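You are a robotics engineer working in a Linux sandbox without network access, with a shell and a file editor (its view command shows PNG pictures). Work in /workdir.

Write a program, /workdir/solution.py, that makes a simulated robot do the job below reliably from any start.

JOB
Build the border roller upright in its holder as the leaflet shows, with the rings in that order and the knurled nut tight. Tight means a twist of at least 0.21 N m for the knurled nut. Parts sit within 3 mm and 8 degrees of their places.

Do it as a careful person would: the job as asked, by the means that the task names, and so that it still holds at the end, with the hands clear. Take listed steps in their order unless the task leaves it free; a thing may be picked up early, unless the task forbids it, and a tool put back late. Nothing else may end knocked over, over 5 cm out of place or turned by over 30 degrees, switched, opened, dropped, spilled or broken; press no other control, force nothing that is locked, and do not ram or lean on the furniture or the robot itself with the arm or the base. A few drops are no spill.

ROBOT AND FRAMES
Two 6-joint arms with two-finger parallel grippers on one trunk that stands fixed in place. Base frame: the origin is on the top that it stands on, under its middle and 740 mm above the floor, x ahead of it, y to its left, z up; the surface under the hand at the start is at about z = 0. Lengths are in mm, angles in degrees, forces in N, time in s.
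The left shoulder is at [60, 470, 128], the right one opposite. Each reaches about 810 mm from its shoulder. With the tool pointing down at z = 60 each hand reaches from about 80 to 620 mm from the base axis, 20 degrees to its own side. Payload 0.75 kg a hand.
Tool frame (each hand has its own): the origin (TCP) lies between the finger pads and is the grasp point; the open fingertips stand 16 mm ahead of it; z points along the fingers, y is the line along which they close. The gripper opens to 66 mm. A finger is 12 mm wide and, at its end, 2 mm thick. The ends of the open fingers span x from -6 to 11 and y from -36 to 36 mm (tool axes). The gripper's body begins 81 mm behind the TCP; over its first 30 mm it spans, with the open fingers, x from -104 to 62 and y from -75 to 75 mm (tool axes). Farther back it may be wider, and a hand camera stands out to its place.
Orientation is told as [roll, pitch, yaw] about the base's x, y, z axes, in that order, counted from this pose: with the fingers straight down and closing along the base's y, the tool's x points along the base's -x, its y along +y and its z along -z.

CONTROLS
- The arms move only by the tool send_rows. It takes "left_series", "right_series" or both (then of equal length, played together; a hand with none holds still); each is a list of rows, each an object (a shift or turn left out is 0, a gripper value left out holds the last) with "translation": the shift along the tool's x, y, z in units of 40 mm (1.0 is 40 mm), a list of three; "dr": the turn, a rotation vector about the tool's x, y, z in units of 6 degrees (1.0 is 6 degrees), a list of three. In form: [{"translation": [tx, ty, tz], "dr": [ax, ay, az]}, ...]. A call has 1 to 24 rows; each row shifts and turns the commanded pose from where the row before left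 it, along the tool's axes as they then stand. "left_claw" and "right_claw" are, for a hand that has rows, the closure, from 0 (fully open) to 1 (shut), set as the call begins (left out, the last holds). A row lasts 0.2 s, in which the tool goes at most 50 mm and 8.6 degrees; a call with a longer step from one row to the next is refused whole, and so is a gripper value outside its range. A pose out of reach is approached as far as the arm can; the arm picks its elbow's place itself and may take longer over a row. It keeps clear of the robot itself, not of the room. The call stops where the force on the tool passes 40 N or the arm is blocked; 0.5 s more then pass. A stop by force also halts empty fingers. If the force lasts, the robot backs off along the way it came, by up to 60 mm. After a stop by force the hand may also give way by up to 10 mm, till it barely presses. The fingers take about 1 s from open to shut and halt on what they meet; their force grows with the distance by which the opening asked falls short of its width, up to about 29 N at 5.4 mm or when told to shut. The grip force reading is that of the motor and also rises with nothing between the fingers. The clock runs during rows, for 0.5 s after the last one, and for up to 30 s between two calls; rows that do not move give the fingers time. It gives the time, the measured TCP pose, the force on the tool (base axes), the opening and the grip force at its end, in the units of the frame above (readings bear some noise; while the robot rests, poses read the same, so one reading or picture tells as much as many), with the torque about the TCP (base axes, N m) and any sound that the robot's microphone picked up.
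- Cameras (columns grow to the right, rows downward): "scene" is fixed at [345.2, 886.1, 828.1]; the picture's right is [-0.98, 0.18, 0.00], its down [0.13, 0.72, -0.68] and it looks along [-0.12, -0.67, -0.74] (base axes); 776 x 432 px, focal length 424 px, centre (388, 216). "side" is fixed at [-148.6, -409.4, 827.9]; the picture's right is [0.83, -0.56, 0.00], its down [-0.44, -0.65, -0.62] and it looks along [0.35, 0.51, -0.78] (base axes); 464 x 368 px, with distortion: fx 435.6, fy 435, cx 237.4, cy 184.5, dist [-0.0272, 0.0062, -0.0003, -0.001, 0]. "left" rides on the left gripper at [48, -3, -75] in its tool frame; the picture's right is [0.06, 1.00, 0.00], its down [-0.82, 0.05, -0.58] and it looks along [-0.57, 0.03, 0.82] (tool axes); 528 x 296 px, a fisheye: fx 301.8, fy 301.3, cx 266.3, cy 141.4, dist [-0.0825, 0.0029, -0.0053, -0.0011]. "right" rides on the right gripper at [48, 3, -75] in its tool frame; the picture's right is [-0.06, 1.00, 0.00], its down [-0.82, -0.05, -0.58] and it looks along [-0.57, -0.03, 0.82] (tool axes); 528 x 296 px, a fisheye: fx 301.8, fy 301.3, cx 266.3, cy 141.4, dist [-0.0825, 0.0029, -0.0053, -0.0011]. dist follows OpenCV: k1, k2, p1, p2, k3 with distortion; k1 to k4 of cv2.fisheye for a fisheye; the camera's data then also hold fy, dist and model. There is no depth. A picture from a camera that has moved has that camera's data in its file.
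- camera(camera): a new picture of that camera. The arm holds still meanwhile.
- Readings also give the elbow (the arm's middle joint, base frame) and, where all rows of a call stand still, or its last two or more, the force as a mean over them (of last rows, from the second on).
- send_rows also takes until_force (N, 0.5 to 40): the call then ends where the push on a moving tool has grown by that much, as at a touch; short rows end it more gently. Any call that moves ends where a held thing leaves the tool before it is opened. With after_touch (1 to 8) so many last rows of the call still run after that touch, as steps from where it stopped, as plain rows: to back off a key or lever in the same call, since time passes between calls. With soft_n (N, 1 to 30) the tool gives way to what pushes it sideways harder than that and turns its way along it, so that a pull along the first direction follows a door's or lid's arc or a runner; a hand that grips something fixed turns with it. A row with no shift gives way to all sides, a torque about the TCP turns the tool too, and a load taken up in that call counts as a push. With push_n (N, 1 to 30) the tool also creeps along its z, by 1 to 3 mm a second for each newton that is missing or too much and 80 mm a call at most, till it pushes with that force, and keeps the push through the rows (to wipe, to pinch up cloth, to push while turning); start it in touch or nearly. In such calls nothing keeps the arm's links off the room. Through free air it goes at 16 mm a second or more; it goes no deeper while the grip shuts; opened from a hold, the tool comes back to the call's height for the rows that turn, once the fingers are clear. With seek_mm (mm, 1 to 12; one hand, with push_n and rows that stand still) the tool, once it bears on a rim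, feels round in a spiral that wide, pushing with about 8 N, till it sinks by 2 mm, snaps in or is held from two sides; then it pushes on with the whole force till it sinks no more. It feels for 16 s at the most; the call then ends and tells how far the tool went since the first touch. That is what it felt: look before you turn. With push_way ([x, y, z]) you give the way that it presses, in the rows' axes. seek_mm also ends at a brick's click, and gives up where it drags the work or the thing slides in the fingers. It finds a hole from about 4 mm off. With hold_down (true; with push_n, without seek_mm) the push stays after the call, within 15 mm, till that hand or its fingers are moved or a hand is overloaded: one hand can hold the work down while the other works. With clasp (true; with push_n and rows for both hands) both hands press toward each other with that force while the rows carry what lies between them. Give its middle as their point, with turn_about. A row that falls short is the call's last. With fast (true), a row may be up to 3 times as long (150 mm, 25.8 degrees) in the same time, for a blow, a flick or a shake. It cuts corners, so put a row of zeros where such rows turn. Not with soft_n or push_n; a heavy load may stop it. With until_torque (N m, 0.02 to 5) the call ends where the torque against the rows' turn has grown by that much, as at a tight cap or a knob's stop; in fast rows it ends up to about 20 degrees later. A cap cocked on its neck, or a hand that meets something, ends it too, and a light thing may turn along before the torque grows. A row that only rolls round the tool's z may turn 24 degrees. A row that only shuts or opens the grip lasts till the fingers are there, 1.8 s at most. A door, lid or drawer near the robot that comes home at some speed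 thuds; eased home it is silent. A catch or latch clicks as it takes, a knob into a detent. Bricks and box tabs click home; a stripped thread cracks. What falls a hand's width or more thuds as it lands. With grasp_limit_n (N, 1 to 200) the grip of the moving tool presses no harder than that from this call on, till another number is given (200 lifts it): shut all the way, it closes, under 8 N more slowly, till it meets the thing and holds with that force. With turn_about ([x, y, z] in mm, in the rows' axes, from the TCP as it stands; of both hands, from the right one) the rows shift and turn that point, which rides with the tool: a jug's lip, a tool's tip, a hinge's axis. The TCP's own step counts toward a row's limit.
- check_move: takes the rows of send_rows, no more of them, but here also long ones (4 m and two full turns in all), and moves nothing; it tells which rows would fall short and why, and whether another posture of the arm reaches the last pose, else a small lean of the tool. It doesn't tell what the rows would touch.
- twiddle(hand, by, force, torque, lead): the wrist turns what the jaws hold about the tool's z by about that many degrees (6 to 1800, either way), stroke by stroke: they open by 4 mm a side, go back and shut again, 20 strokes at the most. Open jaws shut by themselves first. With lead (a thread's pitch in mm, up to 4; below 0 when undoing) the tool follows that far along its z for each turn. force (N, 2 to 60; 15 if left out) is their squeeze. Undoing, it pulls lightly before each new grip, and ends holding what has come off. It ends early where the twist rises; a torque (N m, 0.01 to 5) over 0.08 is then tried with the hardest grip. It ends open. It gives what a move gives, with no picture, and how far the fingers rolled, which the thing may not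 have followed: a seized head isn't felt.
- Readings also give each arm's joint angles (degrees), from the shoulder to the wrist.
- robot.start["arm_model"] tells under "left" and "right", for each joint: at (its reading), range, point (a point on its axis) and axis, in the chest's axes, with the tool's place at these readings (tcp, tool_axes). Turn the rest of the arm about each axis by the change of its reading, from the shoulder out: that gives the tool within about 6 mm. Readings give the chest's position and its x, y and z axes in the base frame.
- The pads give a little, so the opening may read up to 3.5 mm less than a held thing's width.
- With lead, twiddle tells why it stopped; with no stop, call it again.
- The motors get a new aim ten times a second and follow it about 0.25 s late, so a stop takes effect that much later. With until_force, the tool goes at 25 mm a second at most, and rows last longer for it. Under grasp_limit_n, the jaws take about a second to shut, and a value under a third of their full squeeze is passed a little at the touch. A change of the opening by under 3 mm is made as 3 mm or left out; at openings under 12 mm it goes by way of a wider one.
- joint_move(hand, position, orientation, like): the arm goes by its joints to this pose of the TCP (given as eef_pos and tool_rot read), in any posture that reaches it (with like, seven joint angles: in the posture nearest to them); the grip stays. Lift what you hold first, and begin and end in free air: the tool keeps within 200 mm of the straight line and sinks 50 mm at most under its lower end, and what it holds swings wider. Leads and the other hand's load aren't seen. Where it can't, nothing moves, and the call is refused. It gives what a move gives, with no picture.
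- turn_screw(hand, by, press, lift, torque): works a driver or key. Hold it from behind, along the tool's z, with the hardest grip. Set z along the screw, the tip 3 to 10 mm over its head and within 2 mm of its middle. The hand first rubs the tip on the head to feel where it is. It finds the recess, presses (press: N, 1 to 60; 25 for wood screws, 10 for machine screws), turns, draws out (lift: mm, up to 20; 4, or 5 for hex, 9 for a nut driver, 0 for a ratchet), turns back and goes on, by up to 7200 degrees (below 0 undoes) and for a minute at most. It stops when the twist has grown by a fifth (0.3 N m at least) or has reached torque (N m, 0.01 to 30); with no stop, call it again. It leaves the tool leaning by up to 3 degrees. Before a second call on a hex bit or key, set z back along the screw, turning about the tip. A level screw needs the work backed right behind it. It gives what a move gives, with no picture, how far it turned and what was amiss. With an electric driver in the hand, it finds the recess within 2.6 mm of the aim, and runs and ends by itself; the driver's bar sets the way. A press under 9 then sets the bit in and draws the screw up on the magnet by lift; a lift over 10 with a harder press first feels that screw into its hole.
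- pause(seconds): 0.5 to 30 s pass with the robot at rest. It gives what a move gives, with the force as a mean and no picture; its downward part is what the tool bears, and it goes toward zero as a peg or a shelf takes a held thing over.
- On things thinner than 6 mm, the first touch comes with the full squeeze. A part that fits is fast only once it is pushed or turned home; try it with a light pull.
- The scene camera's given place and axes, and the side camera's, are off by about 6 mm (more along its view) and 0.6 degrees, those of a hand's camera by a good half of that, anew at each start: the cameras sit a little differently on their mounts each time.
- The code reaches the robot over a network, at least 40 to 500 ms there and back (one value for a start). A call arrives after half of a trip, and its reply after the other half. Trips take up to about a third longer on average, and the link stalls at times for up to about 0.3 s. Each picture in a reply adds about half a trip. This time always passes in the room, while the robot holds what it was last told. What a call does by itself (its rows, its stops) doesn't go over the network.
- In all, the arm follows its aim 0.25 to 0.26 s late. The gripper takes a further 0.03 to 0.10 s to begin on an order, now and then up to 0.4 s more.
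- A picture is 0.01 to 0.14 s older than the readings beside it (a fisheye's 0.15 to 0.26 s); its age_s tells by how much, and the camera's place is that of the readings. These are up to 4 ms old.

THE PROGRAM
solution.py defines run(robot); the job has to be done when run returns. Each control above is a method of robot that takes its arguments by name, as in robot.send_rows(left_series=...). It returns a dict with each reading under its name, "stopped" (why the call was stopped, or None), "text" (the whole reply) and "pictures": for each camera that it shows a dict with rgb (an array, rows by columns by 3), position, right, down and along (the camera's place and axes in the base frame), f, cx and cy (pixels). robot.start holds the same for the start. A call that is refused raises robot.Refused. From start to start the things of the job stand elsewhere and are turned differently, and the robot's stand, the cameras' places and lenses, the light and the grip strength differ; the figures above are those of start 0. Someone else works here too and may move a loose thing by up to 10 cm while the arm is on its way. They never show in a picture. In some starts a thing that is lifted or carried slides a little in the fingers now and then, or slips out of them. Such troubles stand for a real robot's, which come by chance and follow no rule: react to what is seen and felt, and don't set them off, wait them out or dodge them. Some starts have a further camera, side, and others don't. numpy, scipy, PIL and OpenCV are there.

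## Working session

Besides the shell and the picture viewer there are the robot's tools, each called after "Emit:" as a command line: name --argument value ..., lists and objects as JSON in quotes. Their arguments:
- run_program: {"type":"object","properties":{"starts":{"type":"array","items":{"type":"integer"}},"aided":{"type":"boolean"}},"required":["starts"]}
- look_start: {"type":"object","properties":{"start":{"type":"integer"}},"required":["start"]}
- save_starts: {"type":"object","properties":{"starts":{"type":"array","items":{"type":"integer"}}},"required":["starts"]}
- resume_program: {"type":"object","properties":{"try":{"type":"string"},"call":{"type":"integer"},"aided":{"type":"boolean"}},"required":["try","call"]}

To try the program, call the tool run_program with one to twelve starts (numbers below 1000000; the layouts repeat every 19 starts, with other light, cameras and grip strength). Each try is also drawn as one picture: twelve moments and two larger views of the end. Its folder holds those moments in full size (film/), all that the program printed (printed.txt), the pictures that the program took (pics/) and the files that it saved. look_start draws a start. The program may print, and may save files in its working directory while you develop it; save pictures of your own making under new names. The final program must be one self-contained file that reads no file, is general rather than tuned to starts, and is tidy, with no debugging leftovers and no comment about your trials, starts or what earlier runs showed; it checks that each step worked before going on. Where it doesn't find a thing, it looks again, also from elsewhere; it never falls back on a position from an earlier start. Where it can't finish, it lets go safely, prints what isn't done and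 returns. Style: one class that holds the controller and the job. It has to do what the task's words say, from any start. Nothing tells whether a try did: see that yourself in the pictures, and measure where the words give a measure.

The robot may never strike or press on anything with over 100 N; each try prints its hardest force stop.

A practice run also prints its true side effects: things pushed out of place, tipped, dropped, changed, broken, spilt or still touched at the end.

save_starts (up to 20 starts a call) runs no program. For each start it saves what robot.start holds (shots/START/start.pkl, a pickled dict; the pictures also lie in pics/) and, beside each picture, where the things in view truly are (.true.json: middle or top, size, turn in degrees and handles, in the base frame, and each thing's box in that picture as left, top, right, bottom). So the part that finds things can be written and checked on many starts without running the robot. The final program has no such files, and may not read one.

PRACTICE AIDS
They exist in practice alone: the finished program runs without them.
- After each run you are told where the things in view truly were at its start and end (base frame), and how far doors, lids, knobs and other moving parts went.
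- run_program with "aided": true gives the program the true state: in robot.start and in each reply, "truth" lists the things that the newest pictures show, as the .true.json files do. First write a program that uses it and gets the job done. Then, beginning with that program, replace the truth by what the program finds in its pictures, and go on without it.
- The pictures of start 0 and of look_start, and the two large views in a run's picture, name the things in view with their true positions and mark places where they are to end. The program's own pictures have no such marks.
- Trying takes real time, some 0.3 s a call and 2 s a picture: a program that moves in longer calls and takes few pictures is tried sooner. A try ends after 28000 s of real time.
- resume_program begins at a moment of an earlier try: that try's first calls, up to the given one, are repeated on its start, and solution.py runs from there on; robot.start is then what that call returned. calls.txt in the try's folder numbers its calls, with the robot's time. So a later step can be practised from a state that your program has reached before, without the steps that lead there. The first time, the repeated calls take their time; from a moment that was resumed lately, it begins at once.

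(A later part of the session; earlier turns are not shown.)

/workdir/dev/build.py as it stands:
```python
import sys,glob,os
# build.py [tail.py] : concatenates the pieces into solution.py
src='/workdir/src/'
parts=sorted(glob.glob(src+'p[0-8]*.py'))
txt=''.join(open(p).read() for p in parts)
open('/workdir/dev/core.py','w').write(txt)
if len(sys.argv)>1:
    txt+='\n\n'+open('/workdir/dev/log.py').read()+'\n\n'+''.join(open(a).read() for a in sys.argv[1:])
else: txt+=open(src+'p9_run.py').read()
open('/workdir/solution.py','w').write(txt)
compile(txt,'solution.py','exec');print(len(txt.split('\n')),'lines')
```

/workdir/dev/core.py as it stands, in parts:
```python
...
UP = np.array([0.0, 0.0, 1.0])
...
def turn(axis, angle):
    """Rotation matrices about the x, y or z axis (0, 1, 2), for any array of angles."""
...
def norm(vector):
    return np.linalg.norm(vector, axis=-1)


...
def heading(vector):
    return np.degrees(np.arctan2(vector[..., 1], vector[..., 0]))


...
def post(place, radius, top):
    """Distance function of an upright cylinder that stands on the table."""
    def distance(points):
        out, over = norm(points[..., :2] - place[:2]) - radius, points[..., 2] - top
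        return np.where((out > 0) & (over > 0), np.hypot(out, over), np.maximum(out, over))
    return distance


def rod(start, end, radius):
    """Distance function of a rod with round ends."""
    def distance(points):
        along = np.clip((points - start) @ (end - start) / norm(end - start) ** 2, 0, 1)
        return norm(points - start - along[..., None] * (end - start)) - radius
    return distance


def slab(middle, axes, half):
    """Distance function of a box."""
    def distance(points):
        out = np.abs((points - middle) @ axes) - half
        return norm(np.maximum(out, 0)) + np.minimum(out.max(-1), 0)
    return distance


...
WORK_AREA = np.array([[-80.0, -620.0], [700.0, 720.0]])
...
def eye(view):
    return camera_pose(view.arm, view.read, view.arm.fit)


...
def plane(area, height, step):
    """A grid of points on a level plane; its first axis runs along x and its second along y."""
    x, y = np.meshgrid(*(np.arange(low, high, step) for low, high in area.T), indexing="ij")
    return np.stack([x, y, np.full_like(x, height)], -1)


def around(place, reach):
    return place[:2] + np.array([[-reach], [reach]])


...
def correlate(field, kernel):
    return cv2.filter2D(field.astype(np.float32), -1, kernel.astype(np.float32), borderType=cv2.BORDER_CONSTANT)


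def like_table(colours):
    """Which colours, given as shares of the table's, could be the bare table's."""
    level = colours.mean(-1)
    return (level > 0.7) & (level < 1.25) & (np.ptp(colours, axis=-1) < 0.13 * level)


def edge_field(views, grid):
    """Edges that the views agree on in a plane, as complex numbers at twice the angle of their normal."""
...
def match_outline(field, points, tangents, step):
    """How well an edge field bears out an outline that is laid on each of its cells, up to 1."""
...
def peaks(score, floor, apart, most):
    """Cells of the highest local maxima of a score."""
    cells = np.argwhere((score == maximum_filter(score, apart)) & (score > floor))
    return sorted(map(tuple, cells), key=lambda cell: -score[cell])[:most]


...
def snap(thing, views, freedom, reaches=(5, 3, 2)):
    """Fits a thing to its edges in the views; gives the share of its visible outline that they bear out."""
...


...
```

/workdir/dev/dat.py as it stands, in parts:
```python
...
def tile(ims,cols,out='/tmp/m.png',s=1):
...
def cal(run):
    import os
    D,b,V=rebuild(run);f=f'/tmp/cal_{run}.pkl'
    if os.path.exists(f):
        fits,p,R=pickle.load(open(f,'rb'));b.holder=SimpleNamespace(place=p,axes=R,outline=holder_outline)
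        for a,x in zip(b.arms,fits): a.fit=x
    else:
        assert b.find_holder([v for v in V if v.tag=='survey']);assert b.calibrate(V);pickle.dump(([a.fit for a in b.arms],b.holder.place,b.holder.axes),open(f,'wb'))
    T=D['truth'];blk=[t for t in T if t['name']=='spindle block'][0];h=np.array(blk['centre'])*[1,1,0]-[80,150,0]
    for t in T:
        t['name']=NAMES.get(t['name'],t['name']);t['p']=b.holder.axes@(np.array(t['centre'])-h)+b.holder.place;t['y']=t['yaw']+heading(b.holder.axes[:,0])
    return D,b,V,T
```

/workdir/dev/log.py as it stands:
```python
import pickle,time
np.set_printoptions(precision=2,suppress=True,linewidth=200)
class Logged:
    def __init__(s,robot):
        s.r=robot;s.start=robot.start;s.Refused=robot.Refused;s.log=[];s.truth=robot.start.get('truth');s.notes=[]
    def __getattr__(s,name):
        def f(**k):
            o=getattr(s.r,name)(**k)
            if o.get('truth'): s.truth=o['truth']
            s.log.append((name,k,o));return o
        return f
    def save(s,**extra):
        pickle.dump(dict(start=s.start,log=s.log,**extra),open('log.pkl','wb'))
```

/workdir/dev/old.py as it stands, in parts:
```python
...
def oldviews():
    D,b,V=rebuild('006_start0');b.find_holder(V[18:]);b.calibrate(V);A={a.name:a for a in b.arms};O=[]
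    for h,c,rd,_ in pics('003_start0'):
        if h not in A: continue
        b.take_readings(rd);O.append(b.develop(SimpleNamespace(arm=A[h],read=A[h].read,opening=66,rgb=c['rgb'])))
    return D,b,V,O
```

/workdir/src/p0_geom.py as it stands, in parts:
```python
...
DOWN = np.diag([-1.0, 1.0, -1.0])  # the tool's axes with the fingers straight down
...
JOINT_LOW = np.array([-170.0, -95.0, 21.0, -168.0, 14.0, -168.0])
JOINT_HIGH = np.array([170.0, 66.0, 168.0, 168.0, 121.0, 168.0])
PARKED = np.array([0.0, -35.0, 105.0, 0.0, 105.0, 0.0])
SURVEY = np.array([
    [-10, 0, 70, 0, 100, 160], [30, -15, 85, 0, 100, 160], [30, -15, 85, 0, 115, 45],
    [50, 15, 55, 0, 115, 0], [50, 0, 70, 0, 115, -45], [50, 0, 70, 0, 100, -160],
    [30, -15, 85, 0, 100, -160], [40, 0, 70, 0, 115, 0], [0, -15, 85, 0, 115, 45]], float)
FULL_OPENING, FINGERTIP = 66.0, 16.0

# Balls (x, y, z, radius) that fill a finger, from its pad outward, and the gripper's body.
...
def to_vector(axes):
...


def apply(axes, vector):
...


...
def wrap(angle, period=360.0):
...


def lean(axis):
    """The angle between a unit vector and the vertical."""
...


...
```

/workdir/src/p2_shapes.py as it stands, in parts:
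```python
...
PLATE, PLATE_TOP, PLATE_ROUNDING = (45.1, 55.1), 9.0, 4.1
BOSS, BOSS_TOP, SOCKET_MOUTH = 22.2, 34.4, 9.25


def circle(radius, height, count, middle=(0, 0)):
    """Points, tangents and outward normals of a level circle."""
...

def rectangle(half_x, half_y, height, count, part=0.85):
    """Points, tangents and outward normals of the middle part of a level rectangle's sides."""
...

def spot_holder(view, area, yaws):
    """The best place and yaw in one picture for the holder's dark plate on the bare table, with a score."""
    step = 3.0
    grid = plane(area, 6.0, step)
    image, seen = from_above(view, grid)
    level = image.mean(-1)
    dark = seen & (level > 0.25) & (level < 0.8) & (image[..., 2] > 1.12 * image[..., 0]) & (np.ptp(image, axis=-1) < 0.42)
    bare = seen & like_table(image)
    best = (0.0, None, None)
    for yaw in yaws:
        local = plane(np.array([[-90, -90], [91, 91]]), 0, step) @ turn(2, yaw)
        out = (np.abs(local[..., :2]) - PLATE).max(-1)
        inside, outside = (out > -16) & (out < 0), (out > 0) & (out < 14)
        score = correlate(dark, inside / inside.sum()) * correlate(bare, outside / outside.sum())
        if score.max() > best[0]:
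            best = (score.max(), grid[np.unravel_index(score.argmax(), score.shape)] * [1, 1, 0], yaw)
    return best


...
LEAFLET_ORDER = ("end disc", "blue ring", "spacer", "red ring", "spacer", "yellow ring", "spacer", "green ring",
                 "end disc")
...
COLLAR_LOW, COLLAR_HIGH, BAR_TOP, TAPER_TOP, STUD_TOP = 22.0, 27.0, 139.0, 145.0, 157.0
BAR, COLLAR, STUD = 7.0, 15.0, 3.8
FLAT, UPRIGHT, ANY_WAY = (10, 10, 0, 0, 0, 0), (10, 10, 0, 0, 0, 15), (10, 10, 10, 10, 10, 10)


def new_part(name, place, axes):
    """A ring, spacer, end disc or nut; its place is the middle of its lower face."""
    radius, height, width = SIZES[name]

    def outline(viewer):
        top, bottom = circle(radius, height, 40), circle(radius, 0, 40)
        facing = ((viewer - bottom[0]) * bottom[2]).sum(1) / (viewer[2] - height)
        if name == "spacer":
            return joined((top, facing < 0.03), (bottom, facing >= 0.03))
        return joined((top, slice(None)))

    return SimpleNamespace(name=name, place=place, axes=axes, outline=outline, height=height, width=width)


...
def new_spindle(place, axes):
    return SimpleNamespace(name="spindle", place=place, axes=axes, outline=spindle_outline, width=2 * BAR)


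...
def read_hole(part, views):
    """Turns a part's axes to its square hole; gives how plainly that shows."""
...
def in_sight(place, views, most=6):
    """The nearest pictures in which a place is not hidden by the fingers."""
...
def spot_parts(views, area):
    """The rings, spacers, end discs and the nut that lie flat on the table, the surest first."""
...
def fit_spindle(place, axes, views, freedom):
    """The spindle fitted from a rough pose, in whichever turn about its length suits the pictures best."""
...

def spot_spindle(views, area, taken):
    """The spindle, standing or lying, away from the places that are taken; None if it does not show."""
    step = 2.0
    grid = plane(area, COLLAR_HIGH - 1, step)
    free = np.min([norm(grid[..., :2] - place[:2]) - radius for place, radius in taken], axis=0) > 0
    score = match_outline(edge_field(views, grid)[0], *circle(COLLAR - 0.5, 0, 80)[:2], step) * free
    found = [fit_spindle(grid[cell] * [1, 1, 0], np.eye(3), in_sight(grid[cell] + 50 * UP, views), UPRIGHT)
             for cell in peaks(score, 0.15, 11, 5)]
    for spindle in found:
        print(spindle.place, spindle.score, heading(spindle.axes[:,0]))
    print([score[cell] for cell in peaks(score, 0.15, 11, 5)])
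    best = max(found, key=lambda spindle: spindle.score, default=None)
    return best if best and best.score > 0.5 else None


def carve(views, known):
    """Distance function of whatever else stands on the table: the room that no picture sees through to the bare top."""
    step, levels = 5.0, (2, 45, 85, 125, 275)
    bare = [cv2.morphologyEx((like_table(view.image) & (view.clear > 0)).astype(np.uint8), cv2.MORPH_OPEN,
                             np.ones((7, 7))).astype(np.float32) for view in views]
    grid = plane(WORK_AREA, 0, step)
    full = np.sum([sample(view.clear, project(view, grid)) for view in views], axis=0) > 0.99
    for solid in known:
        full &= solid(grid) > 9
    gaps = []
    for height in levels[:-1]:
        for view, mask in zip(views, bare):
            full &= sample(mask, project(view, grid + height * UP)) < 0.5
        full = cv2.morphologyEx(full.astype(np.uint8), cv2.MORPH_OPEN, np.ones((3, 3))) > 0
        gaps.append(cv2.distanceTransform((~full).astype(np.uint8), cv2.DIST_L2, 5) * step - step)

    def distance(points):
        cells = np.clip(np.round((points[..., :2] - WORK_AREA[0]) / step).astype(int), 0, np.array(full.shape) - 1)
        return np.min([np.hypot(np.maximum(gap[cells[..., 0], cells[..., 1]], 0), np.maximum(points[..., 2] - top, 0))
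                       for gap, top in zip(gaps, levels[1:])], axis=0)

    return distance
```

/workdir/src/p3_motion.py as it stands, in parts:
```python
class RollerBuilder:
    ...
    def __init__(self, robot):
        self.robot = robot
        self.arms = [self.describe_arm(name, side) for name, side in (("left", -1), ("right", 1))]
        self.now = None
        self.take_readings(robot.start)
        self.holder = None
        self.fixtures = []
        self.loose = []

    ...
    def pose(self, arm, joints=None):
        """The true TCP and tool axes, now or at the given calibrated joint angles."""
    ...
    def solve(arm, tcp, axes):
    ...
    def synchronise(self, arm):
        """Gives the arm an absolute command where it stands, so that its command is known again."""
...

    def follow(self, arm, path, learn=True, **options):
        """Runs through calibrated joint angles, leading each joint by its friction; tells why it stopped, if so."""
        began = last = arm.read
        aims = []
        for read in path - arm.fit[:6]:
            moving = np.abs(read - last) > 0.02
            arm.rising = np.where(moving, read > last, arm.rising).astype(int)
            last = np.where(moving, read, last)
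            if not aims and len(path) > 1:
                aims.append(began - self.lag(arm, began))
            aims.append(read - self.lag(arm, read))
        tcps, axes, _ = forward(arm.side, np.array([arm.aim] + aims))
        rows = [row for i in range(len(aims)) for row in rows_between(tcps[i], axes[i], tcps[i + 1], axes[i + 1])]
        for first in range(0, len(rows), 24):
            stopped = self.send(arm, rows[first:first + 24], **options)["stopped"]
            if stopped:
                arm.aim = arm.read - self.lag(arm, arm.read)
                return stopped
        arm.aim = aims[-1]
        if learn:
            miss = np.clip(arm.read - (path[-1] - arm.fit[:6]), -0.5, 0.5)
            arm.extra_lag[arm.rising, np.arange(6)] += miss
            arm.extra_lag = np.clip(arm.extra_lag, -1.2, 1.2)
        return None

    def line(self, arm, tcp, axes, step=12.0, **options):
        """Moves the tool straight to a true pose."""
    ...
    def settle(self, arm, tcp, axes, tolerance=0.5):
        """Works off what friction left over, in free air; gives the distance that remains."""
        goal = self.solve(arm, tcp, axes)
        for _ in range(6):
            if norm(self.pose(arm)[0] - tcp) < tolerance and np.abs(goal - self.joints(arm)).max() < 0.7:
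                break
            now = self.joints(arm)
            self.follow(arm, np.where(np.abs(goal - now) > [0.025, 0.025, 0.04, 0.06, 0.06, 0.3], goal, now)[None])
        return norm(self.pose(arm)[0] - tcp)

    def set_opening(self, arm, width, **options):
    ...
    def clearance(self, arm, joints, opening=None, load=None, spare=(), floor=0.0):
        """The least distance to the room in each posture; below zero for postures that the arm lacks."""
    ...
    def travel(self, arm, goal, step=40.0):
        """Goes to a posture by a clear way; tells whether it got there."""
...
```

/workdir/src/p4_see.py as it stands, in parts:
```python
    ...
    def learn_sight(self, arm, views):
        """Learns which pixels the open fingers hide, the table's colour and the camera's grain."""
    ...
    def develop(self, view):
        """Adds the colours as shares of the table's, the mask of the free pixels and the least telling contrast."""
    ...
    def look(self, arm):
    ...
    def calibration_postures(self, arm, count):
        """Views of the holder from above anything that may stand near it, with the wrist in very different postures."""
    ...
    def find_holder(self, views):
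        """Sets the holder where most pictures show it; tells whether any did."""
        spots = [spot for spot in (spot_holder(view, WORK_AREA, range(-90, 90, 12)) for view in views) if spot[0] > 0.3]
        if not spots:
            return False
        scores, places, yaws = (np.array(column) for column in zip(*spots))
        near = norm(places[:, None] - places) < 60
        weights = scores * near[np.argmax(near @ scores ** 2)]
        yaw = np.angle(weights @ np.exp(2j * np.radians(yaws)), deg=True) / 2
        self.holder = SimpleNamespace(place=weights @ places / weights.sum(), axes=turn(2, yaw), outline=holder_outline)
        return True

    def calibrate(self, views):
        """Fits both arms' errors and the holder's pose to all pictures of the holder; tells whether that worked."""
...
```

View /tmp/m.png

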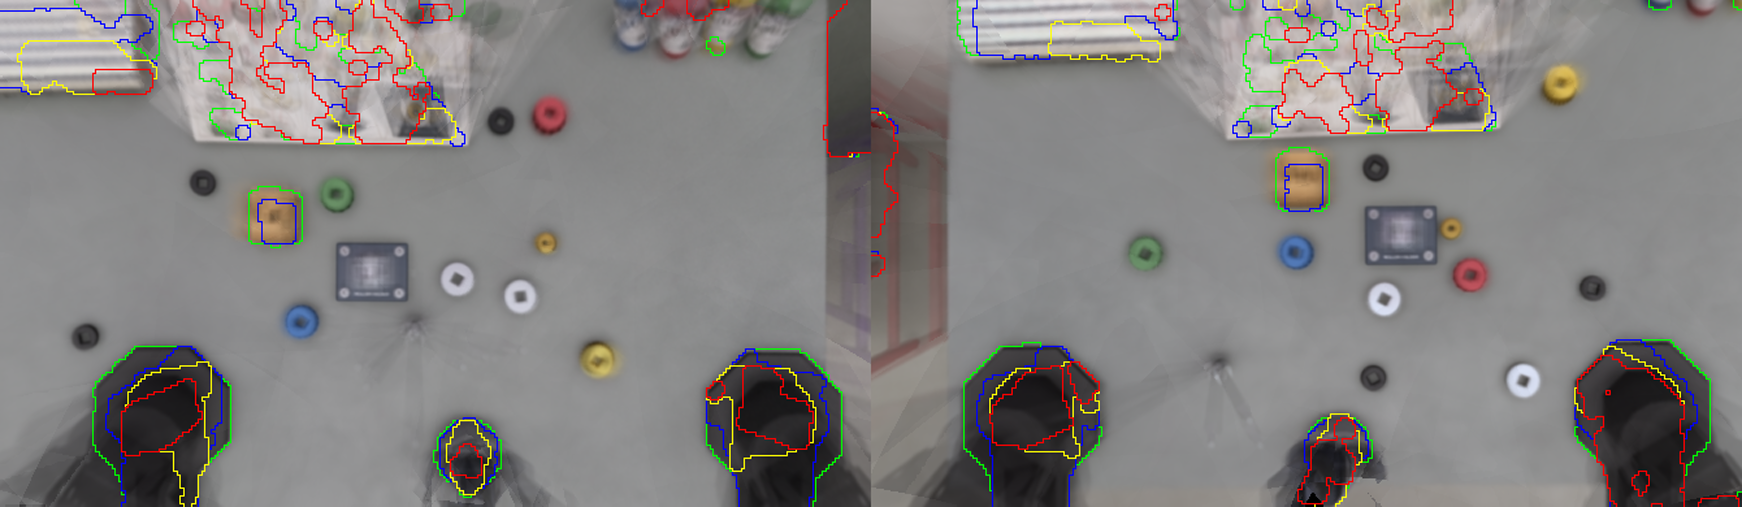

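```bash
cd /workdir/src && python3 - <<'EOF'
s=open('p2_shapes.py').read()
a=s.index('def spot_spindle')
s=s[:a]+'''def spot_spindle(views, area, taken):
    """The spindle, standing or lying on the bare table and clear of the things in `taken`; None if it does not show."""
    step = 2.0
    grid = plane(area, COLLAR_HIGH - 1, step)
    field, colours, weights = edge_field(views, grid)
    apart = np.min([solid(grid * [1, 1, 0]) for thing in taken for solid in thing.solids], axis=0)
    halo = np.abs(norm(plane(around(np.zeros(2), 50), 0, step)) - 35) < 12
    strange = correlate((weights > 0) & (apart > 12) & ~like_table(colours), halo / halo.sum())
    score = match_outline(field, *circle(COLLAR - 0.5, 0, 80)[:2], step) * (apart > 4) * (strange < 0.15)
    found = [fit_spindle(grid[cell] * [1, 1, 0], np.eye(3), in_sight(grid[cell] + 50 * UP, views), UPRIGHT)
             for cell in peaks(score, 0.15, 11, 4)]
    best = max(found, key=lambda spindle: spindle.score, default=None)
    return best if best and best.score > 0.5 else None


def best_match(field, grid, outline, yaws, weight=None):
    """The score, place and axes at which a level outline suits an edge field best."""
    best = (-1.0, None, None)
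    for axes in turn(2, np.array(yaws)):
        score = match_outline(field, outline[0] @ axes.T, outline[1] @ axes.T, grid[1, 0, 0] - grid[0, 0, 0])
        score = score * weight(axes) if weight else score
        if score.max() > best[0]:
            best = (score.max(), grid[np.unravel_index(score.argmax(), score.shape)] * [1, 1, 0], axes)
    return best


def spot_leaflet(views):
    """The leaflet's slanted stand, found by its lower edge with the pale paper behind it; None if it does not show."""
    step = 4.0
    grid = plane(WORK_AREA, 3, step)
    field, colours, _ = edge_field(views, grid)
    paper = np.clip((colours.min(-1) - 1.05) * 8, 0, 1)
    local = plane(around(np.zeros(2), 250), 0, step)

    def paper_behind(axes):
        depth, run = np.moveaxis((local @ axes)[..., :2], -1, 0)
        band = (depth > 0) & (depth < 24) & (np.abs(run) < LEAFLET_HALF)
        return correlate(paper, band / band.sum())

    edge = np.outer(np.linspace(-LEAFLET_HALF, LEAFLET_HALF, 200), [0, 1, 0]), np.tile([0.0, 1.0, 0.0], (200, 1))
    score, place, axes = best_match(field, grid, edge, np.arange(-45, 45, 1.5), paper_behind)
    print('leaflet', score, place, heading(axes[:,0]))
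    if score < 0.12:
        return None
    slanted = axes @ turn(1, LEAFLET_SLANT)
    return SimpleNamespace(place=place, axes=slanted, solids=[
        slab(place + slanted @ [60, 0, 150], slanted, np.array([64, LEAFLET_HALF + 6, 156])),
        slab(place + axes @ [120, 0, 20], axes, np.array([90, LEAFLET_HALF + 6, 20]))])


def spot_clutter(views, known):
    """The wooden block, and whatever else that is coloured stands on the table, taken as tall as a bottle."""
    step = 3.0
    grid = plane(WORK_AREA, BLOCK_TOP, step)
    field, colours, _ = edge_field(views, grid)
    wooden = colours[..., 0] > 1.3 * colours[..., 2]
    share = correlate(wooden, np.full((17, 17), 1 / 289))
    score, place, axes = best_match(field, grid, rectangle(BLOCK, BLOCK, 0, 30), range(0, 90, 5), lambda _: share)
    print('block', score, place, heading(axes[:,0]))
    solids = [slab(place, axes, np.array([BLOCK + 1, BLOCK + 1, BLOCK_TOP]))] if score > 0.25 else []
    apart = np.min([solid(grid * [1, 1, 0]) for solid in solids + [s for thing in known for s in thing.solids]], axis=0)
    coloured = (np.ptp(colours, axis=-1) > 0.22 * colours.mean(-1)) & (colours.max(-1) > 0.6) & (apart > 25)
    coloured = cv2.morphologyEx(coloured.astype(np.uint8), cv2.MORPH_OPEN, np.ones((5, 5)))
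    gap = cv2.distanceTransform(1 - coloured, cv2.DIST_L2, 5) * step - 10

    def distance(points):
        cells = np.clip(np.round((points[..., :2] - WORK_AREA[0]) / step).astype(int), 0, np.array(gap.shape) - 1)
        return np.hypot(np.clip(gap[cells[..., 0], cells[..., 1]], 0, 999), np.maximum(points[..., 2] - BOTTLE_TOP, 0))

    return SimpleNamespace(solids=solids + [distance])
'''
s=s.replace('''BOSS, BOSS_TOP, SOCKET_MOUTH = 22.2, 34.4, 9.25
''','''BOSS, BOSS_TOP, SOCKET_MOUTH = 22.2, 34.4, 9.25
LEAFLET_HALF, LEAFLET_SLANT = 210.0, 25.0
BLOCK, BLOCK_TOP, BOTTLE_TOP = 35.0, 32.0, 120.0
''')
s=s.replace('''    return SimpleNamespace(name=name, place=place, axes=axes, outline=outline, height=height, width=width)
''','''    part = SimpleNamespace(name=name, place=place, axes=axes, outline=outline, height=height, width=width)
    part.solids = [lambda points: post(np.zeros(2), width / 2, height)((points - part.place) @ part.axes)]
    return part
''')
s=s.replace('''    return SimpleNamespace(name="spindle", place=place, axes=axes, outline=spindle_outline, width=2 * BAR)
''','''    def distance(points):
        local = (points - spindle.place) @ spindle.axes
        return np.minimum(rod(4 * UP, (STUD_TOP - 9) * UP, 9.5)(local), norm(local - COLLAR_LOW * UP) - COLLAR)

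    spindle = SimpleNamespace(name="spindle", place=place, axes=axes, outline=spindle_outline, width=2 * BAR,
                              solids=[distance])
    return spindle
''')
s=s.replace('''def spot_holder(''','''def new_holder(place, axes):
    def distance(points):
        return np.minimum(slab(holder.place, holder.axes, np.array([*PLATE, PLATE_TOP + 5]))(points),
                          slab(holder.place, holder.axes, np.array([BOSS, BOSS, BOSS_TOP]))(points))

    holder = SimpleNamespace(place=place, axes=axes, outline=holder_outline, solids=[distance])
    return holder


def spot_holder(''')
open('p2_shapes.py','w').write(s)
s=open('p4_see.py').read()
s=s.replace("SimpleNamespace(place=weights @ places / weights.sum(), axes=turn(2, yaw), outline=holder_outline)","new_holder(weights @ places / weights.sum(), turn(2, yaw))")
open('p4_see.py','w').write(s)
EOF
cd ../dev; sed -i 's/b.holder=SimpleNamespace(place=p,axes=R,outline=holder_outline)/b.holder=new_holder(p,R)/' dat.py; python3 build.py /dev/null; python3 - <<'EOF'
from dat import *
ims=[]
for run in('006_start0','006_start12'):
    D,b,V,T=cal(run);t=time.time()
    F=spot_parts(V,WORK_AREA);Lf=spot_leaflet(V);C=spot_clutter(V,F+[b.holder,Lf]);print(time.time()-t,[(t['name'],t['p'],t['y']) for t in T if t['name'] in('leaflet','spindle block')])
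    S=spot_spindle(V,WORK_AREA,F+[b.holder,Lf,C]);print(time.time()-t,S.place,S.score)
    d=lambda p:np.min([s(p) for t in F+[b.holder,Lf,C,S] for s in t.solids],0)
    g=plane(WORK_AREA,0,2);col=edge_field(V,g+5*UP)[1]*140
    for h,c in((5,(0,255,0)),(80,(0,0,255)),(200,(255,0,0))):
        m=(d(g+h*UP)<.1).astype(np.uint8);col[(m-cv2.erode(m,np.ones((3,3))))>0]=c
    ims.append(col[::-1,::-1])
    for sl in(20,25,30,35):
        R=Lf.axes@turn(1,sl-25);g=plane(np.array([[-20,-240],[320,240]]),0,1.)
        X=Lf.place+g[...,0:1]*R[:,2]+g[...,1:2]*R[:,1];f,c,w=edge_field(V,X);print(sl,np.abs(f).mean())
        if sl==25: ims.append(c[::-1,::-1]*140)
tile(ims,2,s=1.2)
EOF
```

```text
915 lines
leaflet 0.6773007 [480. 212.   0.] -1.5000000000000002
block 0.9451435 [361. 295.   0.] 0.0
5.157329082489014 [('spindle block', array([361.46, 295.97,  16.  ]), np.float64(-90.40408003374453)), ('leaflet', array([575.84, 207.46, 133.  ]), np.float64(-91.40408003374453))]
7.312133073806763 [196.69  80.75   0.  ] 0.6680672268907563
20 0.25071479115101997
25 0.2675363425751471
30 0.295416476167246
35 0.2641060118458534
leaflet 0.6261741 [492. -40.   0.] 1.5000000000000002
block 0.94714475 [415.  55.   0.] 0.0
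5.035673379898071 [('spindle block', array([415.64,  54.08,  16.  ]), np.float64(-89.57051147474037)), ('leaflet', array([589.31, -34.62, 133.  ]), np.float64(-87.57051147474037))]
7.339304208755493 [136.82 184.4    0.  ] 0.7168539325842697
20 0.25397808959164997
25 0.28098806647399205
30 0.31738216798565777
35 0.2718349989813911
```

View /tmp/m.png

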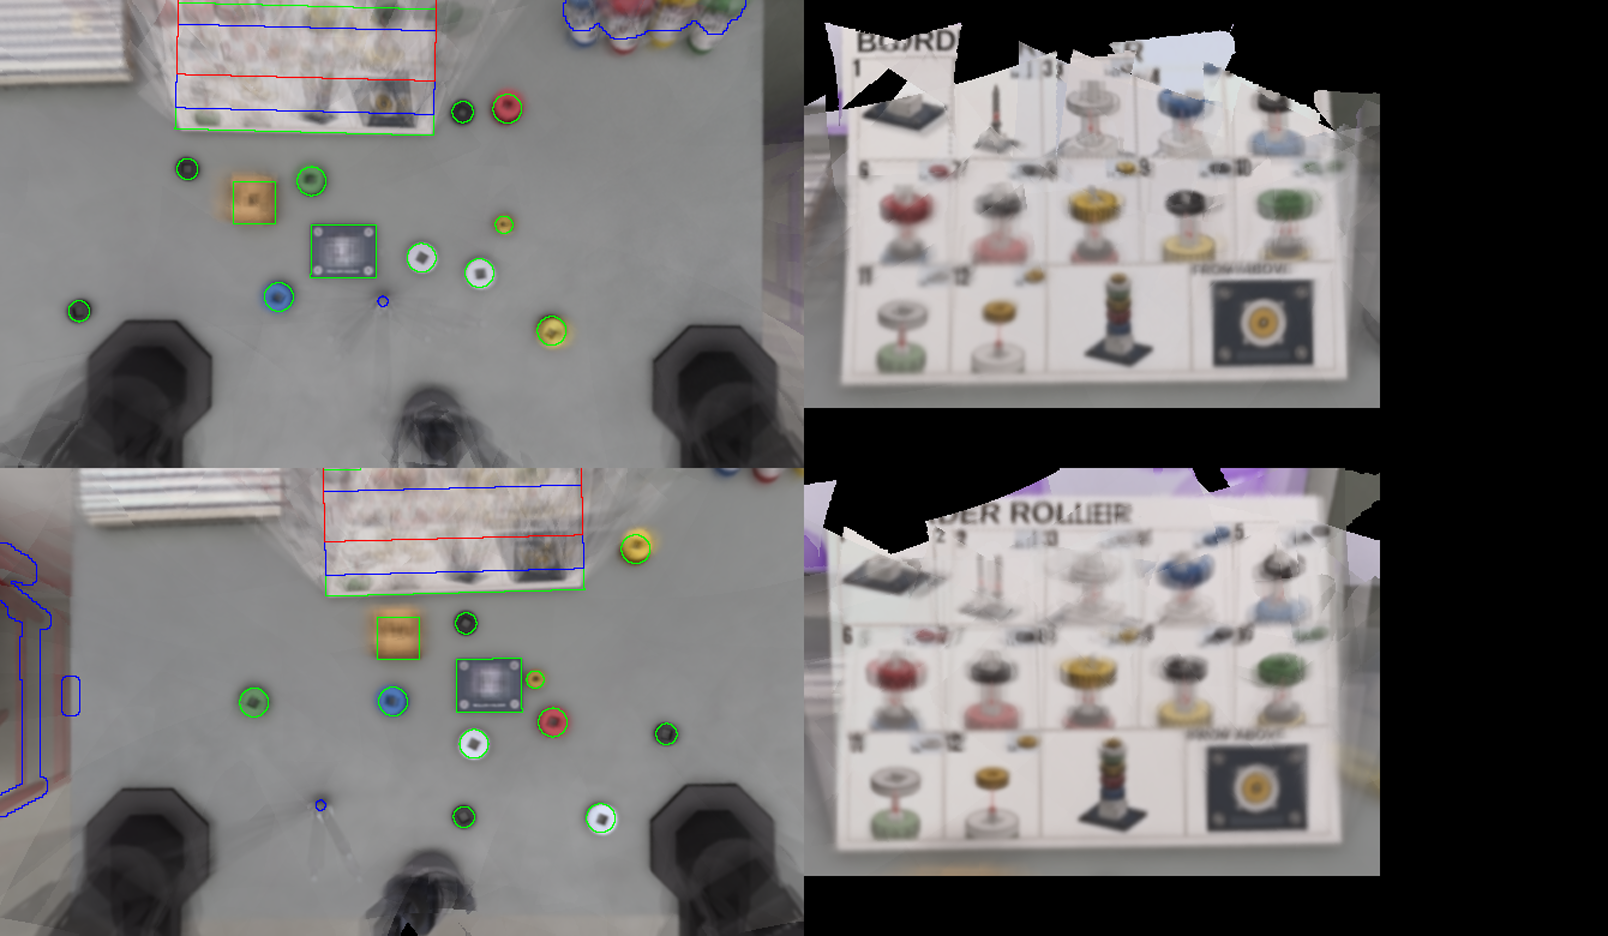

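```bash
cd /workdir/src && sed -i 's/LEAFLET_HALF, LEAFLET_SLANT = 210.0, 25.0/LEAFLET_HALF, LEAFLET_SLANT = 210.0, 30.0/; /^    print(.leaflet/d; /^    print(.block/d' p2_shapes.py && cat >> p4_see.py <<'EOF'

    def tour(self, arm, postures):
        """Pictures from those of the postures that the arm gets to."""
        return [self.photograph(arm) for joints in postures if self.travel(arm, joints)]

    def survey(self):
        """Calibrates the arms on the holder and maps the table."""
        unknown = SimpleNamespace(solids=[slab(np.zeros(3), np.eye(3), np.array([900, 900, 170]))])
        self.fixtures = [unknown]
        for arm in self.arms:
            self.synchronise(arm)
        for arm in self.arms[::-1]:
            self.park(arm)
        views = []
        for arm in self.arms:
            taken = self.tour(arm, SURVEY)
            self.learn_sight(arm, taken)
            views += [self.develop(view) for view in taken]
            self.park(arm)
        self.find_holder(views)
        unknown.solids.append(slab(self.holder.place + [380, 0, 0], np.eye(3), np.array([150, 900, 275])))
        for arm in self.arms:
            views += [self.develop(view) for view in self.tour(arm, self.calibration_postures(arm, 6))]
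            self.park(arm)
        self.calibrate(views)
        self.views = views
        parts = spot_parts(views, WORK_AREA)
        leaflet = spot_leaflet(views)
        self.fixtures = [self.holder, leaflet, spot_clutter(views, parts + [self.holder, leaflet])]
        self.spindle = spot_spindle(views, WORK_AREA, parts + self.fixtures)
        self.loose = parts + [self.spindle]
EOF
cat > p5_plan.py <<'EOF'

    # ---------------------------------------------------------------- choosing grips

    def park(self, arm):
        if np.abs(self.joints(arm) - PARKED).max() > 6:
            self.travel(arm, PARKED)

    @staticmethod
    def grips(thing):
        """Ways to hold a thing: the TCP and tool axes in the thing's own axes, and what each way costs."""
        if thing.name == "spindle":
            yaw, pitch, height = np.array(list(product(range(0, 360, 90), range(-120, 121, 10), (80, 100))), float).T
            cost = np.abs(pitch) / 10 + (height - 80) / 20
        else:
            pitches = (0,) if thing.name == "nut" else range(-30, 31, 10)
            yaw, pitch = np.array(list(product(range(0, 360, 10), pitches)), float).T
            height = thing.height / 2 + 1.5 + np.abs(pitch) / 20
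            cost = (pitch / 12) ** 2
        axes = turn(2, yaw) @ turn(1, pitch) @ DOWN
        pad = PAD * [thing.name != "nut", 1, 1]
        return height[:, None] * UP - axes @ pad, axes, cost

    @staticmethod
    def tool_pose(place, axes, grip):
        """Where the tool is when the thing that it holds with this grip has this pose."""
        return place + apply(axes, grip[0]), axes @ grip[1]

    def cost(self, arm, tcps, axes, opening, spare):
        """How awkward tool poses are for an arm: infinite where it lacks the room or the reach."""
        joints = self.solve(arm, tcps, axes)
        room = self.clearance(arm, joints, opening, np.zeros((0, 4)), spare, floor=-12)
        edge = np.minimum(joints - arm.fit[:6] - JOINT_LOW, JOINT_HIGH - joints + arm.fit[:6])
        cramped = np.maximum(1 - edge / [8, 8, 22, 15, 12, 15], 0) ** 2
        return np.where(room > 2, 6 * np.maximum(1 - room / 20, 0) ** 2 + 4 * cramped.sum(-1), np.inf)

    def pick_cost(self, arm, thing, grip):
        tcps, axes = self.tool_pose(thing.place, thing.axes, grip)
        ways = [(tcps, min(thing.width + 16, FULL_OPENING)), (tcps - 25 * axes[..., 2], min(thing.width + 16, FULL_OPENING)),
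                (tcps - STANDOFF * axes[..., 2], FULL_OPENING), (tcps + 30 * UP, thing.width)]
        return np.max([self.cost(arm, tcp, axes, opening, [thing]) for tcp, opening in ways], axis=0)

    def place_cost(self, arm, thing, grip, place, axes, rises):
        """The cost of bringing a thing down to a pose, from each of the heights above it in `rises`."""
        tcps, tool = self.tool_pose(place, axes, grip)
        return np.max([self.cost(arm, tcps + rise * UP, tool, FULL_OPENING, [thing, self.spindle]) for rise in rises], axis=0)

    def destination(self, thing):
        """The place and the equivalent axes in which a thing joins the roller, and the heights that it comes through."""
        if thing.name == "spindle":
            return self.holder.place + SEAT * UP, self.holder.axes @ turn(2, np.arange(4) * 90), (0, 35, 50)
        spindle = self.spindle
        turns = np.arange(0, 360, 30 if thing.name == "nut" else 90)
        top = spindle.place + STUD_TOP * UP
        return top, spindle.axes @ turn(2, turns), (2, -12) if thing.name == "nut" else (8, -35, -80)

    def choose(self, thing):
        """The least costly arm and grip to take a thing from where it is to the roller."""
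        tcps, axes, own = self.grips(thing)
        place, turns, rises = self.destination(thing)
        best = SimpleNamespace(cost=np.inf)
        for arm in self.arms:
            picking = own + self.pick_cost(arm, thing, (tcps, axes))
            usable = np.flatnonzero(np.isfinite(picking))
            for goal in turns if len(usable) else ():
                total = picking[usable] + self.place_cost(arm, thing, (tcps[usable], axes[usable]), place, goal, rises)
                if total.min() < best.cost:
                    i = usable[total.argmin()]
                    best = SimpleNamespace(cost=total.min(), arm=arm, grip=(tcps[i], axes[i]), goal=goal)
        return best
EOF
python3 - <<'EOF'
s=open('p0_geom.py').read()
s=s.replace("FULL_OPENING, FINGERTIP = 66.0, 16.0\n","FULL_OPENING, STANDOFF = 66.0, 55.0\nPAD = np.array([2.0, 0.0, 12.0])  # the point between the fingertips that a grip centres on\n")
open('p0_geom.py','w').write(s)
s=open('p2_shapes.py').read()
s=s.replace("BAR, COLLAR, STUD = 7.0, 15.0, 3.8\n","BAR, COLLAR, STUD = 7.0, 15.0, 3.8\nSEAT = BOSS_TOP - COLLAR_LOW  # the height of the foot's end in the holder\n")
open('p2_shapes.py','w').write(s)
s=open('p3_motion.py').read()
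s=s.replace("        self.holder = None\n","        self.holder = self.spindle = None\n")
s=s.replace("def follow(self, arm, path, learn=True, **options):","def follow(self, arm, path, learn=False, **options):")
s=s.replace("goal, now)[None])","goal, now)[None],\n                        learn=True)")
open('p3_motion.py','w').write(s)
EOF
cd ../dev; cat > log.py <<'EOF'
import pickle,time,traceback
np.set_printoptions(precision=2,suppress=True,linewidth=200)
class Logged:
    def __init__(s,robot):
        s.r=robot;s.start=robot.start;s.Refused=robot.Refused;s.log=[];s.truth={}
    def __getattr__(s,name):
        def f(**k):
            o=getattr(s.r,name)(**k)
            if o.get('truth'): s.truth=o['truth']
            s.log.append((name,k,{a:b for a,b in o.items() if a!='pictures'}));return o
        return f
class Dev(RollerBuilder):
    def __init__(s,robot):
        s.L=Logged(robot);s.shots=[];s.tag='survey';s.lines=[];super().__init__(s.L)
    def say(s,*a): s.lines.append('[%d|%d] '%(len(s.L.log),len(s.shots))+' '.join(('%.2f'%x if isinstance(x,(float,np.floating)) else str(x)) for x in a))
    def photograph(s,arm):
        v=super().photograph(arm)
        s.shots.append(dict(hand=arm.name,tag=s.tag,pic=dict(rgb=v.rgb),read=v.read,now={k:x for k,x in s.now.items() if k!='pictures'},truth=s.L.truth,call=len(s.L.log),fit=arm.fit.copy(),things=s.state()));return v
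    def state(s): return [(t.name,t.place.copy(),t.axes.copy()) for t in s.loose if t is not None]
    def save(s,**k):
        T={}
        for x in s.shots:
            if x['tag']=='survey':
                for t in x['truth'] or []: T[(t['name'],tuple(t['centre']))]=t
        pickle.dump(dict(start=s.L.start,shots=s.shots,truth=list(T.values()),log=s.L.log,fits=[a.fit for a in s.arms],holder=s.holder and (s.holder.place,s.holder.axes),**k),open('data.pkl','wb'))
        open('notes.txt','w').write('\n'.join(s.lines)+'\n')
EOF
cat > t2.py <<'EOF'
def run(robot):
    b=Dev(robot)
    try: exp(b)
    except Exception: b.say(traceback.format_exc());print('CRASH')
    b.save()
def exp(b):
    b.survey();b.say([p.name for p in b.loose],b.holder.place)
    def err(arm,tcp,R):
        p,A=b.pose(arm);return p-tcp,to_vector(A@R.T),np.array(b.now[arm.name+'_ft_force'])
    def pick(t):
        b.tag=t.name
        pl=b.choose(t);arm=pl.arm;b.park(b.arms[arm is b.arms[0]])
        tcp,R=b.tool_pose(t.place,t.axes,pl.grip);b.say('PICK',t.name,arm.name,pl.cost,'lean',lean(R[:,2]),b.solve(arm,tcp,R))
        ok=b.travel(arm,b.solve(arm,tcp-STANDOFF*R[:,2],R));assert ok
        v=b.look(arm);p0=t.place.copy();y0=heading(t.axes[:,0])
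        s=snap(t,[v],(5,5,0,0,0,5) if t.name=='spindle' else (5,5,3,0,0,0),(10,5,2.5))
        if t.name not in('nut','spindle'): read_hole(t,[v])
        b.say(' look',s,t.place-p0,wrap(heading(t.axes[:,0])-y0,90))
        tcp,R=b.tool_pose(t.place,t.axes,pl.grip)
        if t.width<45: b.set_opening(arm,t.width+16)
        b.line(arm,tcp-18*R[:,2],R);b.say(' pre',*err(arm,tcp-18*R[:,2],R));n=len(b.L.log);b.settle(arm,tcp-18*R[:,2],R,1.0);b.say(' settled',len(b.L.log)-n,*err(arm,tcp-18*R[:,2],R))
        b.line(arm,tcp,R,5);b.say(' at',*err(arm,tcp,R));n=len(b.L.log);b.settle(arm,tcp,R,.7);b.say(' settled',len(b.L.log)-n,*err(arm,tcp,R))
        b.look(arm)
        b.set_opening(arm,0);b.say(' shut',arm.opening,b.now[arm.name+'_gripper_force'],*err(arm,tcp,R))
        p,A=b.pose(arm);grip=((p-t.place)@t.axes,t.axes.T@A);b.look(arm)
        st=b.line(arm,tcp+30*UP,R,8);b.say(' lifted',st,arm.opening,*err(arm,tcp+30*UP,R))
        b.loose=[x for x in b.loose if x is not t]
        loc=np.array([[0,0,z,12] for z in range(5,160,16)]) if t.name=='spindle' else np.array([[14*np.cos(a),14*np.sin(a),t.height/2,11] for a in np.arange(6)*1.047])
        arm.load=np.c_[(loc[:,:3]-grip[0])@grip[1],loc[:,3]]
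        return arm,inhand(arm,t,grip),pl.goal
    def inhand(arm,t,grip):
        v=b.look(arm);p,A=b.pose(arm);t.axes=A@grip[1].T;t.place=p-t.axes@grip[0];p0,A0=t.place,t.axes
        s=snap(t,[v],(3,3,3,3,3,3),(12,6,3,2))
        if t.name not in('nut','spindle'): read_hole(t,[v])
        b.say(' inhand',s,(t.place-p0)@A,to_vector(t.axes@A0.T)@A)
        b.v=v
        return grip if t.name=='spindle' or s<.6 else ((p-t.place)@t.axes,t.axes.T@A)
    def seeholder():
        h=new_holder(b.holder.place,b.holder.axes);s=snap(h,[b.v],(4,4,0,0,0,0),(5,3,2));b.say(' holder',s,h.place-b.holder.place)
    t=b.spindle;arm,grip,goal=pick(t)
    place=b.holder.place+SEAT*UP
    tcp,R=b.tool_pose(place,goal,grip)
    assert b.travel(arm,b.solve(arm,tcp+50*UP,R),25)
    b.line(arm,tcp+28*UP,R,6);b.settle(arm,tcp+28*UP,R);b.say(' above',*err(arm,tcp+28*UP,R));inhand(arm,t,grip);seeholder()
    for z in(15,7,1):
        st=b.line(arm,tcp+z*UP,R,4);b.say(' down',z,st,*err(arm,tcp+z*UP,R))
    b.look(arm);b.set_opening(arm,66);arm.load=np.zeros((0,4));b.look(arm);t.place,t.axes=place,goal;b.fixtures.append(t)
    b.line(arm,tcp-95*R[:,2],R);v=b.look(arm);u=new_spindle(place,goal);b.say(' seated',snap(u,[v],(3,3,3,2,2,5)),u.place-place,to_vector(u.axes@goal.T))
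    top=SEAT+STUD_TOP;level=SEAT+COLLAR_HIGH
    for name in LEAFLET_ORDER+('nut',):
        t=min([p for p in b.loose if p.name==name],key=lambda p:b.choose(p).cost)
        arm,grip,goal=pick(t);base=b.holder.place
        at=lambda z:b.tool_pose(base+z*UP,goal,grip)
        assert b.travel(arm,b.solve(arm,*at(top+(8 if name!='nut' else 6))))
        grip=inhand(arm,t,grip);seeholder()
        b.line(arm,*at(top+4),5);n=len(b.L.log);b.settle(arm,*at(top+4));b.say(' above',len(b.L.log)-n,*err(arm,*at(top+4)))
        if name=='nut': b.look(arm);break
        zs=np.arange(top-30,level,-1.);q=b.solve(arm,*b.tool_pose(base+zs[:,None]*UP,goal,grip)) if len(zs) else None
        low=level+.5
        if len(zs):
            room=b.clearance(arm,q,t.width,np.zeros((0,4)));low=zs[np.argmax(room<2)-1] if (room<2).any() else low
        for z in[z for z in(top-10,top-22,top-40) if z>low+3]+[low]:
            st=b.line(arm,*at(z),4 if z>top-45 else 8);b.say(' down',z,st,*err(arm,*at(z)))
        b.look(arm);b.set_opening(arm,66);arm.load=np.zeros((0,4));b.say(' drop',low-level,[l for l in b.now['text'].split('\n') if 'sound' in l or 'hear' in l])
        v=b.look(arm);t.place,t.axes=base+level*UP,goal;b.say(' seat',snap(t,[v],(2,2,6,0,0,0),(10,5,2.5)),t.place-base-level*UP)
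        level+=t.height;b.fixtures.append(t)
        p,R=b.pose(arm);b.line(arm,p*[1,1,0]+(top+24)*UP,R,20)
    b.say('end',len(b.L.log))
EOF
python3 build.py t2.py; python3 - <<'EOF'
from dat import *
for run in('006_start0','006_start12'):
    D,b,V,T=cal(run)
    F=spot_parts(V,WORK_AREA);Lf=spot_leaflet(V);b.fixtures=[b.holder,Lf,spot_clutter(V,F+[b.holder,Lf])];b.spindle=spot_spindle(V,WORK_AREA,F+b.fixtures);b.loose=F+[b.spindle]
    for a in b.arms: a.read=PARKED.copy()
    for p in b.loose[::-1]:
        t=time.time();pl=b.choose(p);print(p.name,p.place.round(),round(pl.cost,1),*((pl.arm.name,lean(pl.grip[1][:,2]).round()) if pl.cost<99 else ()),round(time.time()-t,1))
        if p.name=='spindle': p.place=b.holder.place+SEAT*UP;p.axes=b.holder.axes
EOF
```

```text
1097 lines
spindle [197.  81.   0.] 0.0 left 0.0 0.1
spacer [512. -52.   0.] 10.5 right 30.0 0.0
spacer [180. 587.   0.] 1.1 left 0.0 0.1
red ring [ 518. -127.    0.] 9.0 right 30.0 0.0
green ring [397. 200.   0.] 0.1 left 0.0 0.2
spacer [417. 407.   0.] 0.5 left 0.0 0.2
end disc [269.  16.   0.] 0.5 left 0.0 0.2
end disc [244. -80.   0.] 0.9 left 0.0 0.2
nut [ 324. -121.    0.] inf 0.0
blue ring [204. 254.   0.] 0.1 left 0.0 0.2
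yellow ring [ 147. -201.    0.] 6.3 left 30.0 0.1
spindle [137. 184.   0.] 3.0 left 30.0 0.1
green ring [308. 296.   0.] 6.3 left 30.0 0.1
spacer [117. -54.   0.] 0.5 right 0.0 0.2
spacer [440. -58.   0.] 0.5 right 0.0 0.1
spacer [ 256. -392.    0.] 0.5 right 0.0 0.2
end disc [ 116. -282.    0.] 0.6 right 0.0 0.2
yellow ring [ 564. -340.    0.] 0.1 right 0.0 0.1
end disc [239. -71.   0.] 0.5 right 0.0 0.2
nut [ 346. -173.    0.] 2.5 right 0.0 0.0
blue ring [310.  64.   0.] 0.8 right 10.0 0.2
red ring [ 275. -202.    0.] 0.1 right 0.0 0.2
```

Emit:
run_program --starts '[1,12]' --aided true

```text
start 1: the program ran to its end; ended at 323 s after 191 calls; force stops 0; side effects: none; picture: runs/007_start1/film.png
truly, at the start (base frame, mm): spindle middle [497.0, 263.0, 79.0], turned -85.0 degrees; end disc middle [257.0, -148.0, 5.0], turned 104.0 degrees; dot ring middle [89.0, 122.0, 8.0], turned -79.0 degrees; spacer middle [363.0, 121.0, 5.0], turned 80.0 degrees; diamond ring middle [379.0, -2.0, 8.0], turned 139.0 degrees; spacer middle [283.0, 275.0, 5.0], turned -27.0 degrees; bar ring middle [388.0, -111.0, 8.0], turned -155.0 degrees; spacer middle [315.0, 345.0, 5.0], turned -83.0 degrees; cross ring middle [190.0, 20.0, 8.0], turned 14.0 degrees; end disc middle [220.0, -337.0, 5.0], turned 82.0 degrees; knurled nut middle [333.0, -220.0, 6.0], turned 138.0 degrees; spindle block middle [360.0, 200.0, 16.0], turned -90.0 degrees; leaflet middle [574.0, 3.0, 133.0], turned -88.0 degrees; sealed dye bottle middle [650.0, -350.0, 55.0], turned -93.0 degrees; sealed dye bottle middle [638.0, -415.0, 55.0], turned -92.0 degrees
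truly, at the end (base frame, mm): spindle middle [280.0, 50.0, 89.0], turned -90.0 degrees; end disc middle [280.0, 49.0, 45.0], turned -180.0 degrees; dot ring middle [89.0, 122.0, 8.0], turned -79.0 degrees; spacer middle [363.0, 121.0, 5.0], turned 80.0 degrees; diamond ring middle [379.0, -2.0, 8.0], turned 139.0 degrees; spacer middle [283.0, 275.0, 5.0], turned -27.0 degrees; bar ring middle [388.0, -111.0, 8.0], turned -155.0 degrees; spacer middle [315.0, 345.0, 5.0], turned -83.0 degrees; cross ring middle [190.0, 20.0, 8.0], turned 14.0 degrees; end disc middle [220.0, -337.0, 5.0], turned 82.0 degrees; knurled nut middle [333.0, -220.0, 6.0], turned 138.0 degrees; spindle block middle [360.0, 200.0, 16.0], turned -90.0 degrees; leaflet middle [574.0, 3.0, 133.0], turned -88.0 degrees
CRASH

start 12: the program ran to its end; ended at 389 s after 278 calls; force stops 2, the hardest at 53 N; side effects: none; picture: runs/007_start12/film.png
truly, at the start (base frame, mm): spindle middle [132.0, 182.0, 79.0], turned 32.0 degrees; end disc middle [107.0, -285.0, 5.0], turned -111.0 degrees; dot ring middle [304.0, 61.0, 8.0], turned 80.0 degrees; spacer middle [247.0, -394.0, 5.0], turned 78.0 degrees; diamond ring middle [267.0, -205.0, 8.0], turned 72.0 degrees; spacer middle [434.0, -62.0, 5.0], turned -120.0 degrees; bar ring middle [555.0, -346.0, 8.0], turned -16.0 degrees; spacer middle [110.0, -56.0, 5.0], turned -61.0 degrees; cross ring middle [305.0, 292.0, 8.0], turned -29.0 degrees; end disc middle [232.0, -74.0, 5.0], turned -28.0 degrees; knurled nut middle [339.0, -177.0, 6.0], turned -93.0 degrees; spindle block middle [410.0, 50.0, 16.0], turned -90.0 degrees; leaflet middle [583.0, -40.0, 133.0], turned -88.0 degrees
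truly, at the end (base frame, mm): spindle middle [330.0, -100.0, 89.0], turned 0.0 degrees; end disc middle [107.0, -285.0, 5.0], turned -111.0 degrees; dot ring middle [330.0, -100.0, 48.0], turned 0.0 degrees; spacer middle [247.0, -394.0, 5.0], turned 78.0 degrees; diamond ring middle [267.0, -205.0, 8.0], turned 72.0 degrees; spacer middle [434.0, -62.0, 5.0], turned -120.0 degrees; bar ring middle [555.0, -346.0, 8.0], turned -16.0 degrees; spacer middle [94.0, -66.0, 5.0], turned -57.0 degrees; cross ring middle [305.0, 292.0, 8.0], turned -29.0 degrees; end disc middle [240.0, -83.0, 5.0], turned -27.0 degrees; knurled nut middle [339.0, -177.0, 6.0], turned -93.0 degrees; spindle block middle [410.0, 50.0, 16.0], turned -90.0 degrees; leaflet middle [583.0, -40.0, 133.0], turned -88.0 degrees
CRASH
```

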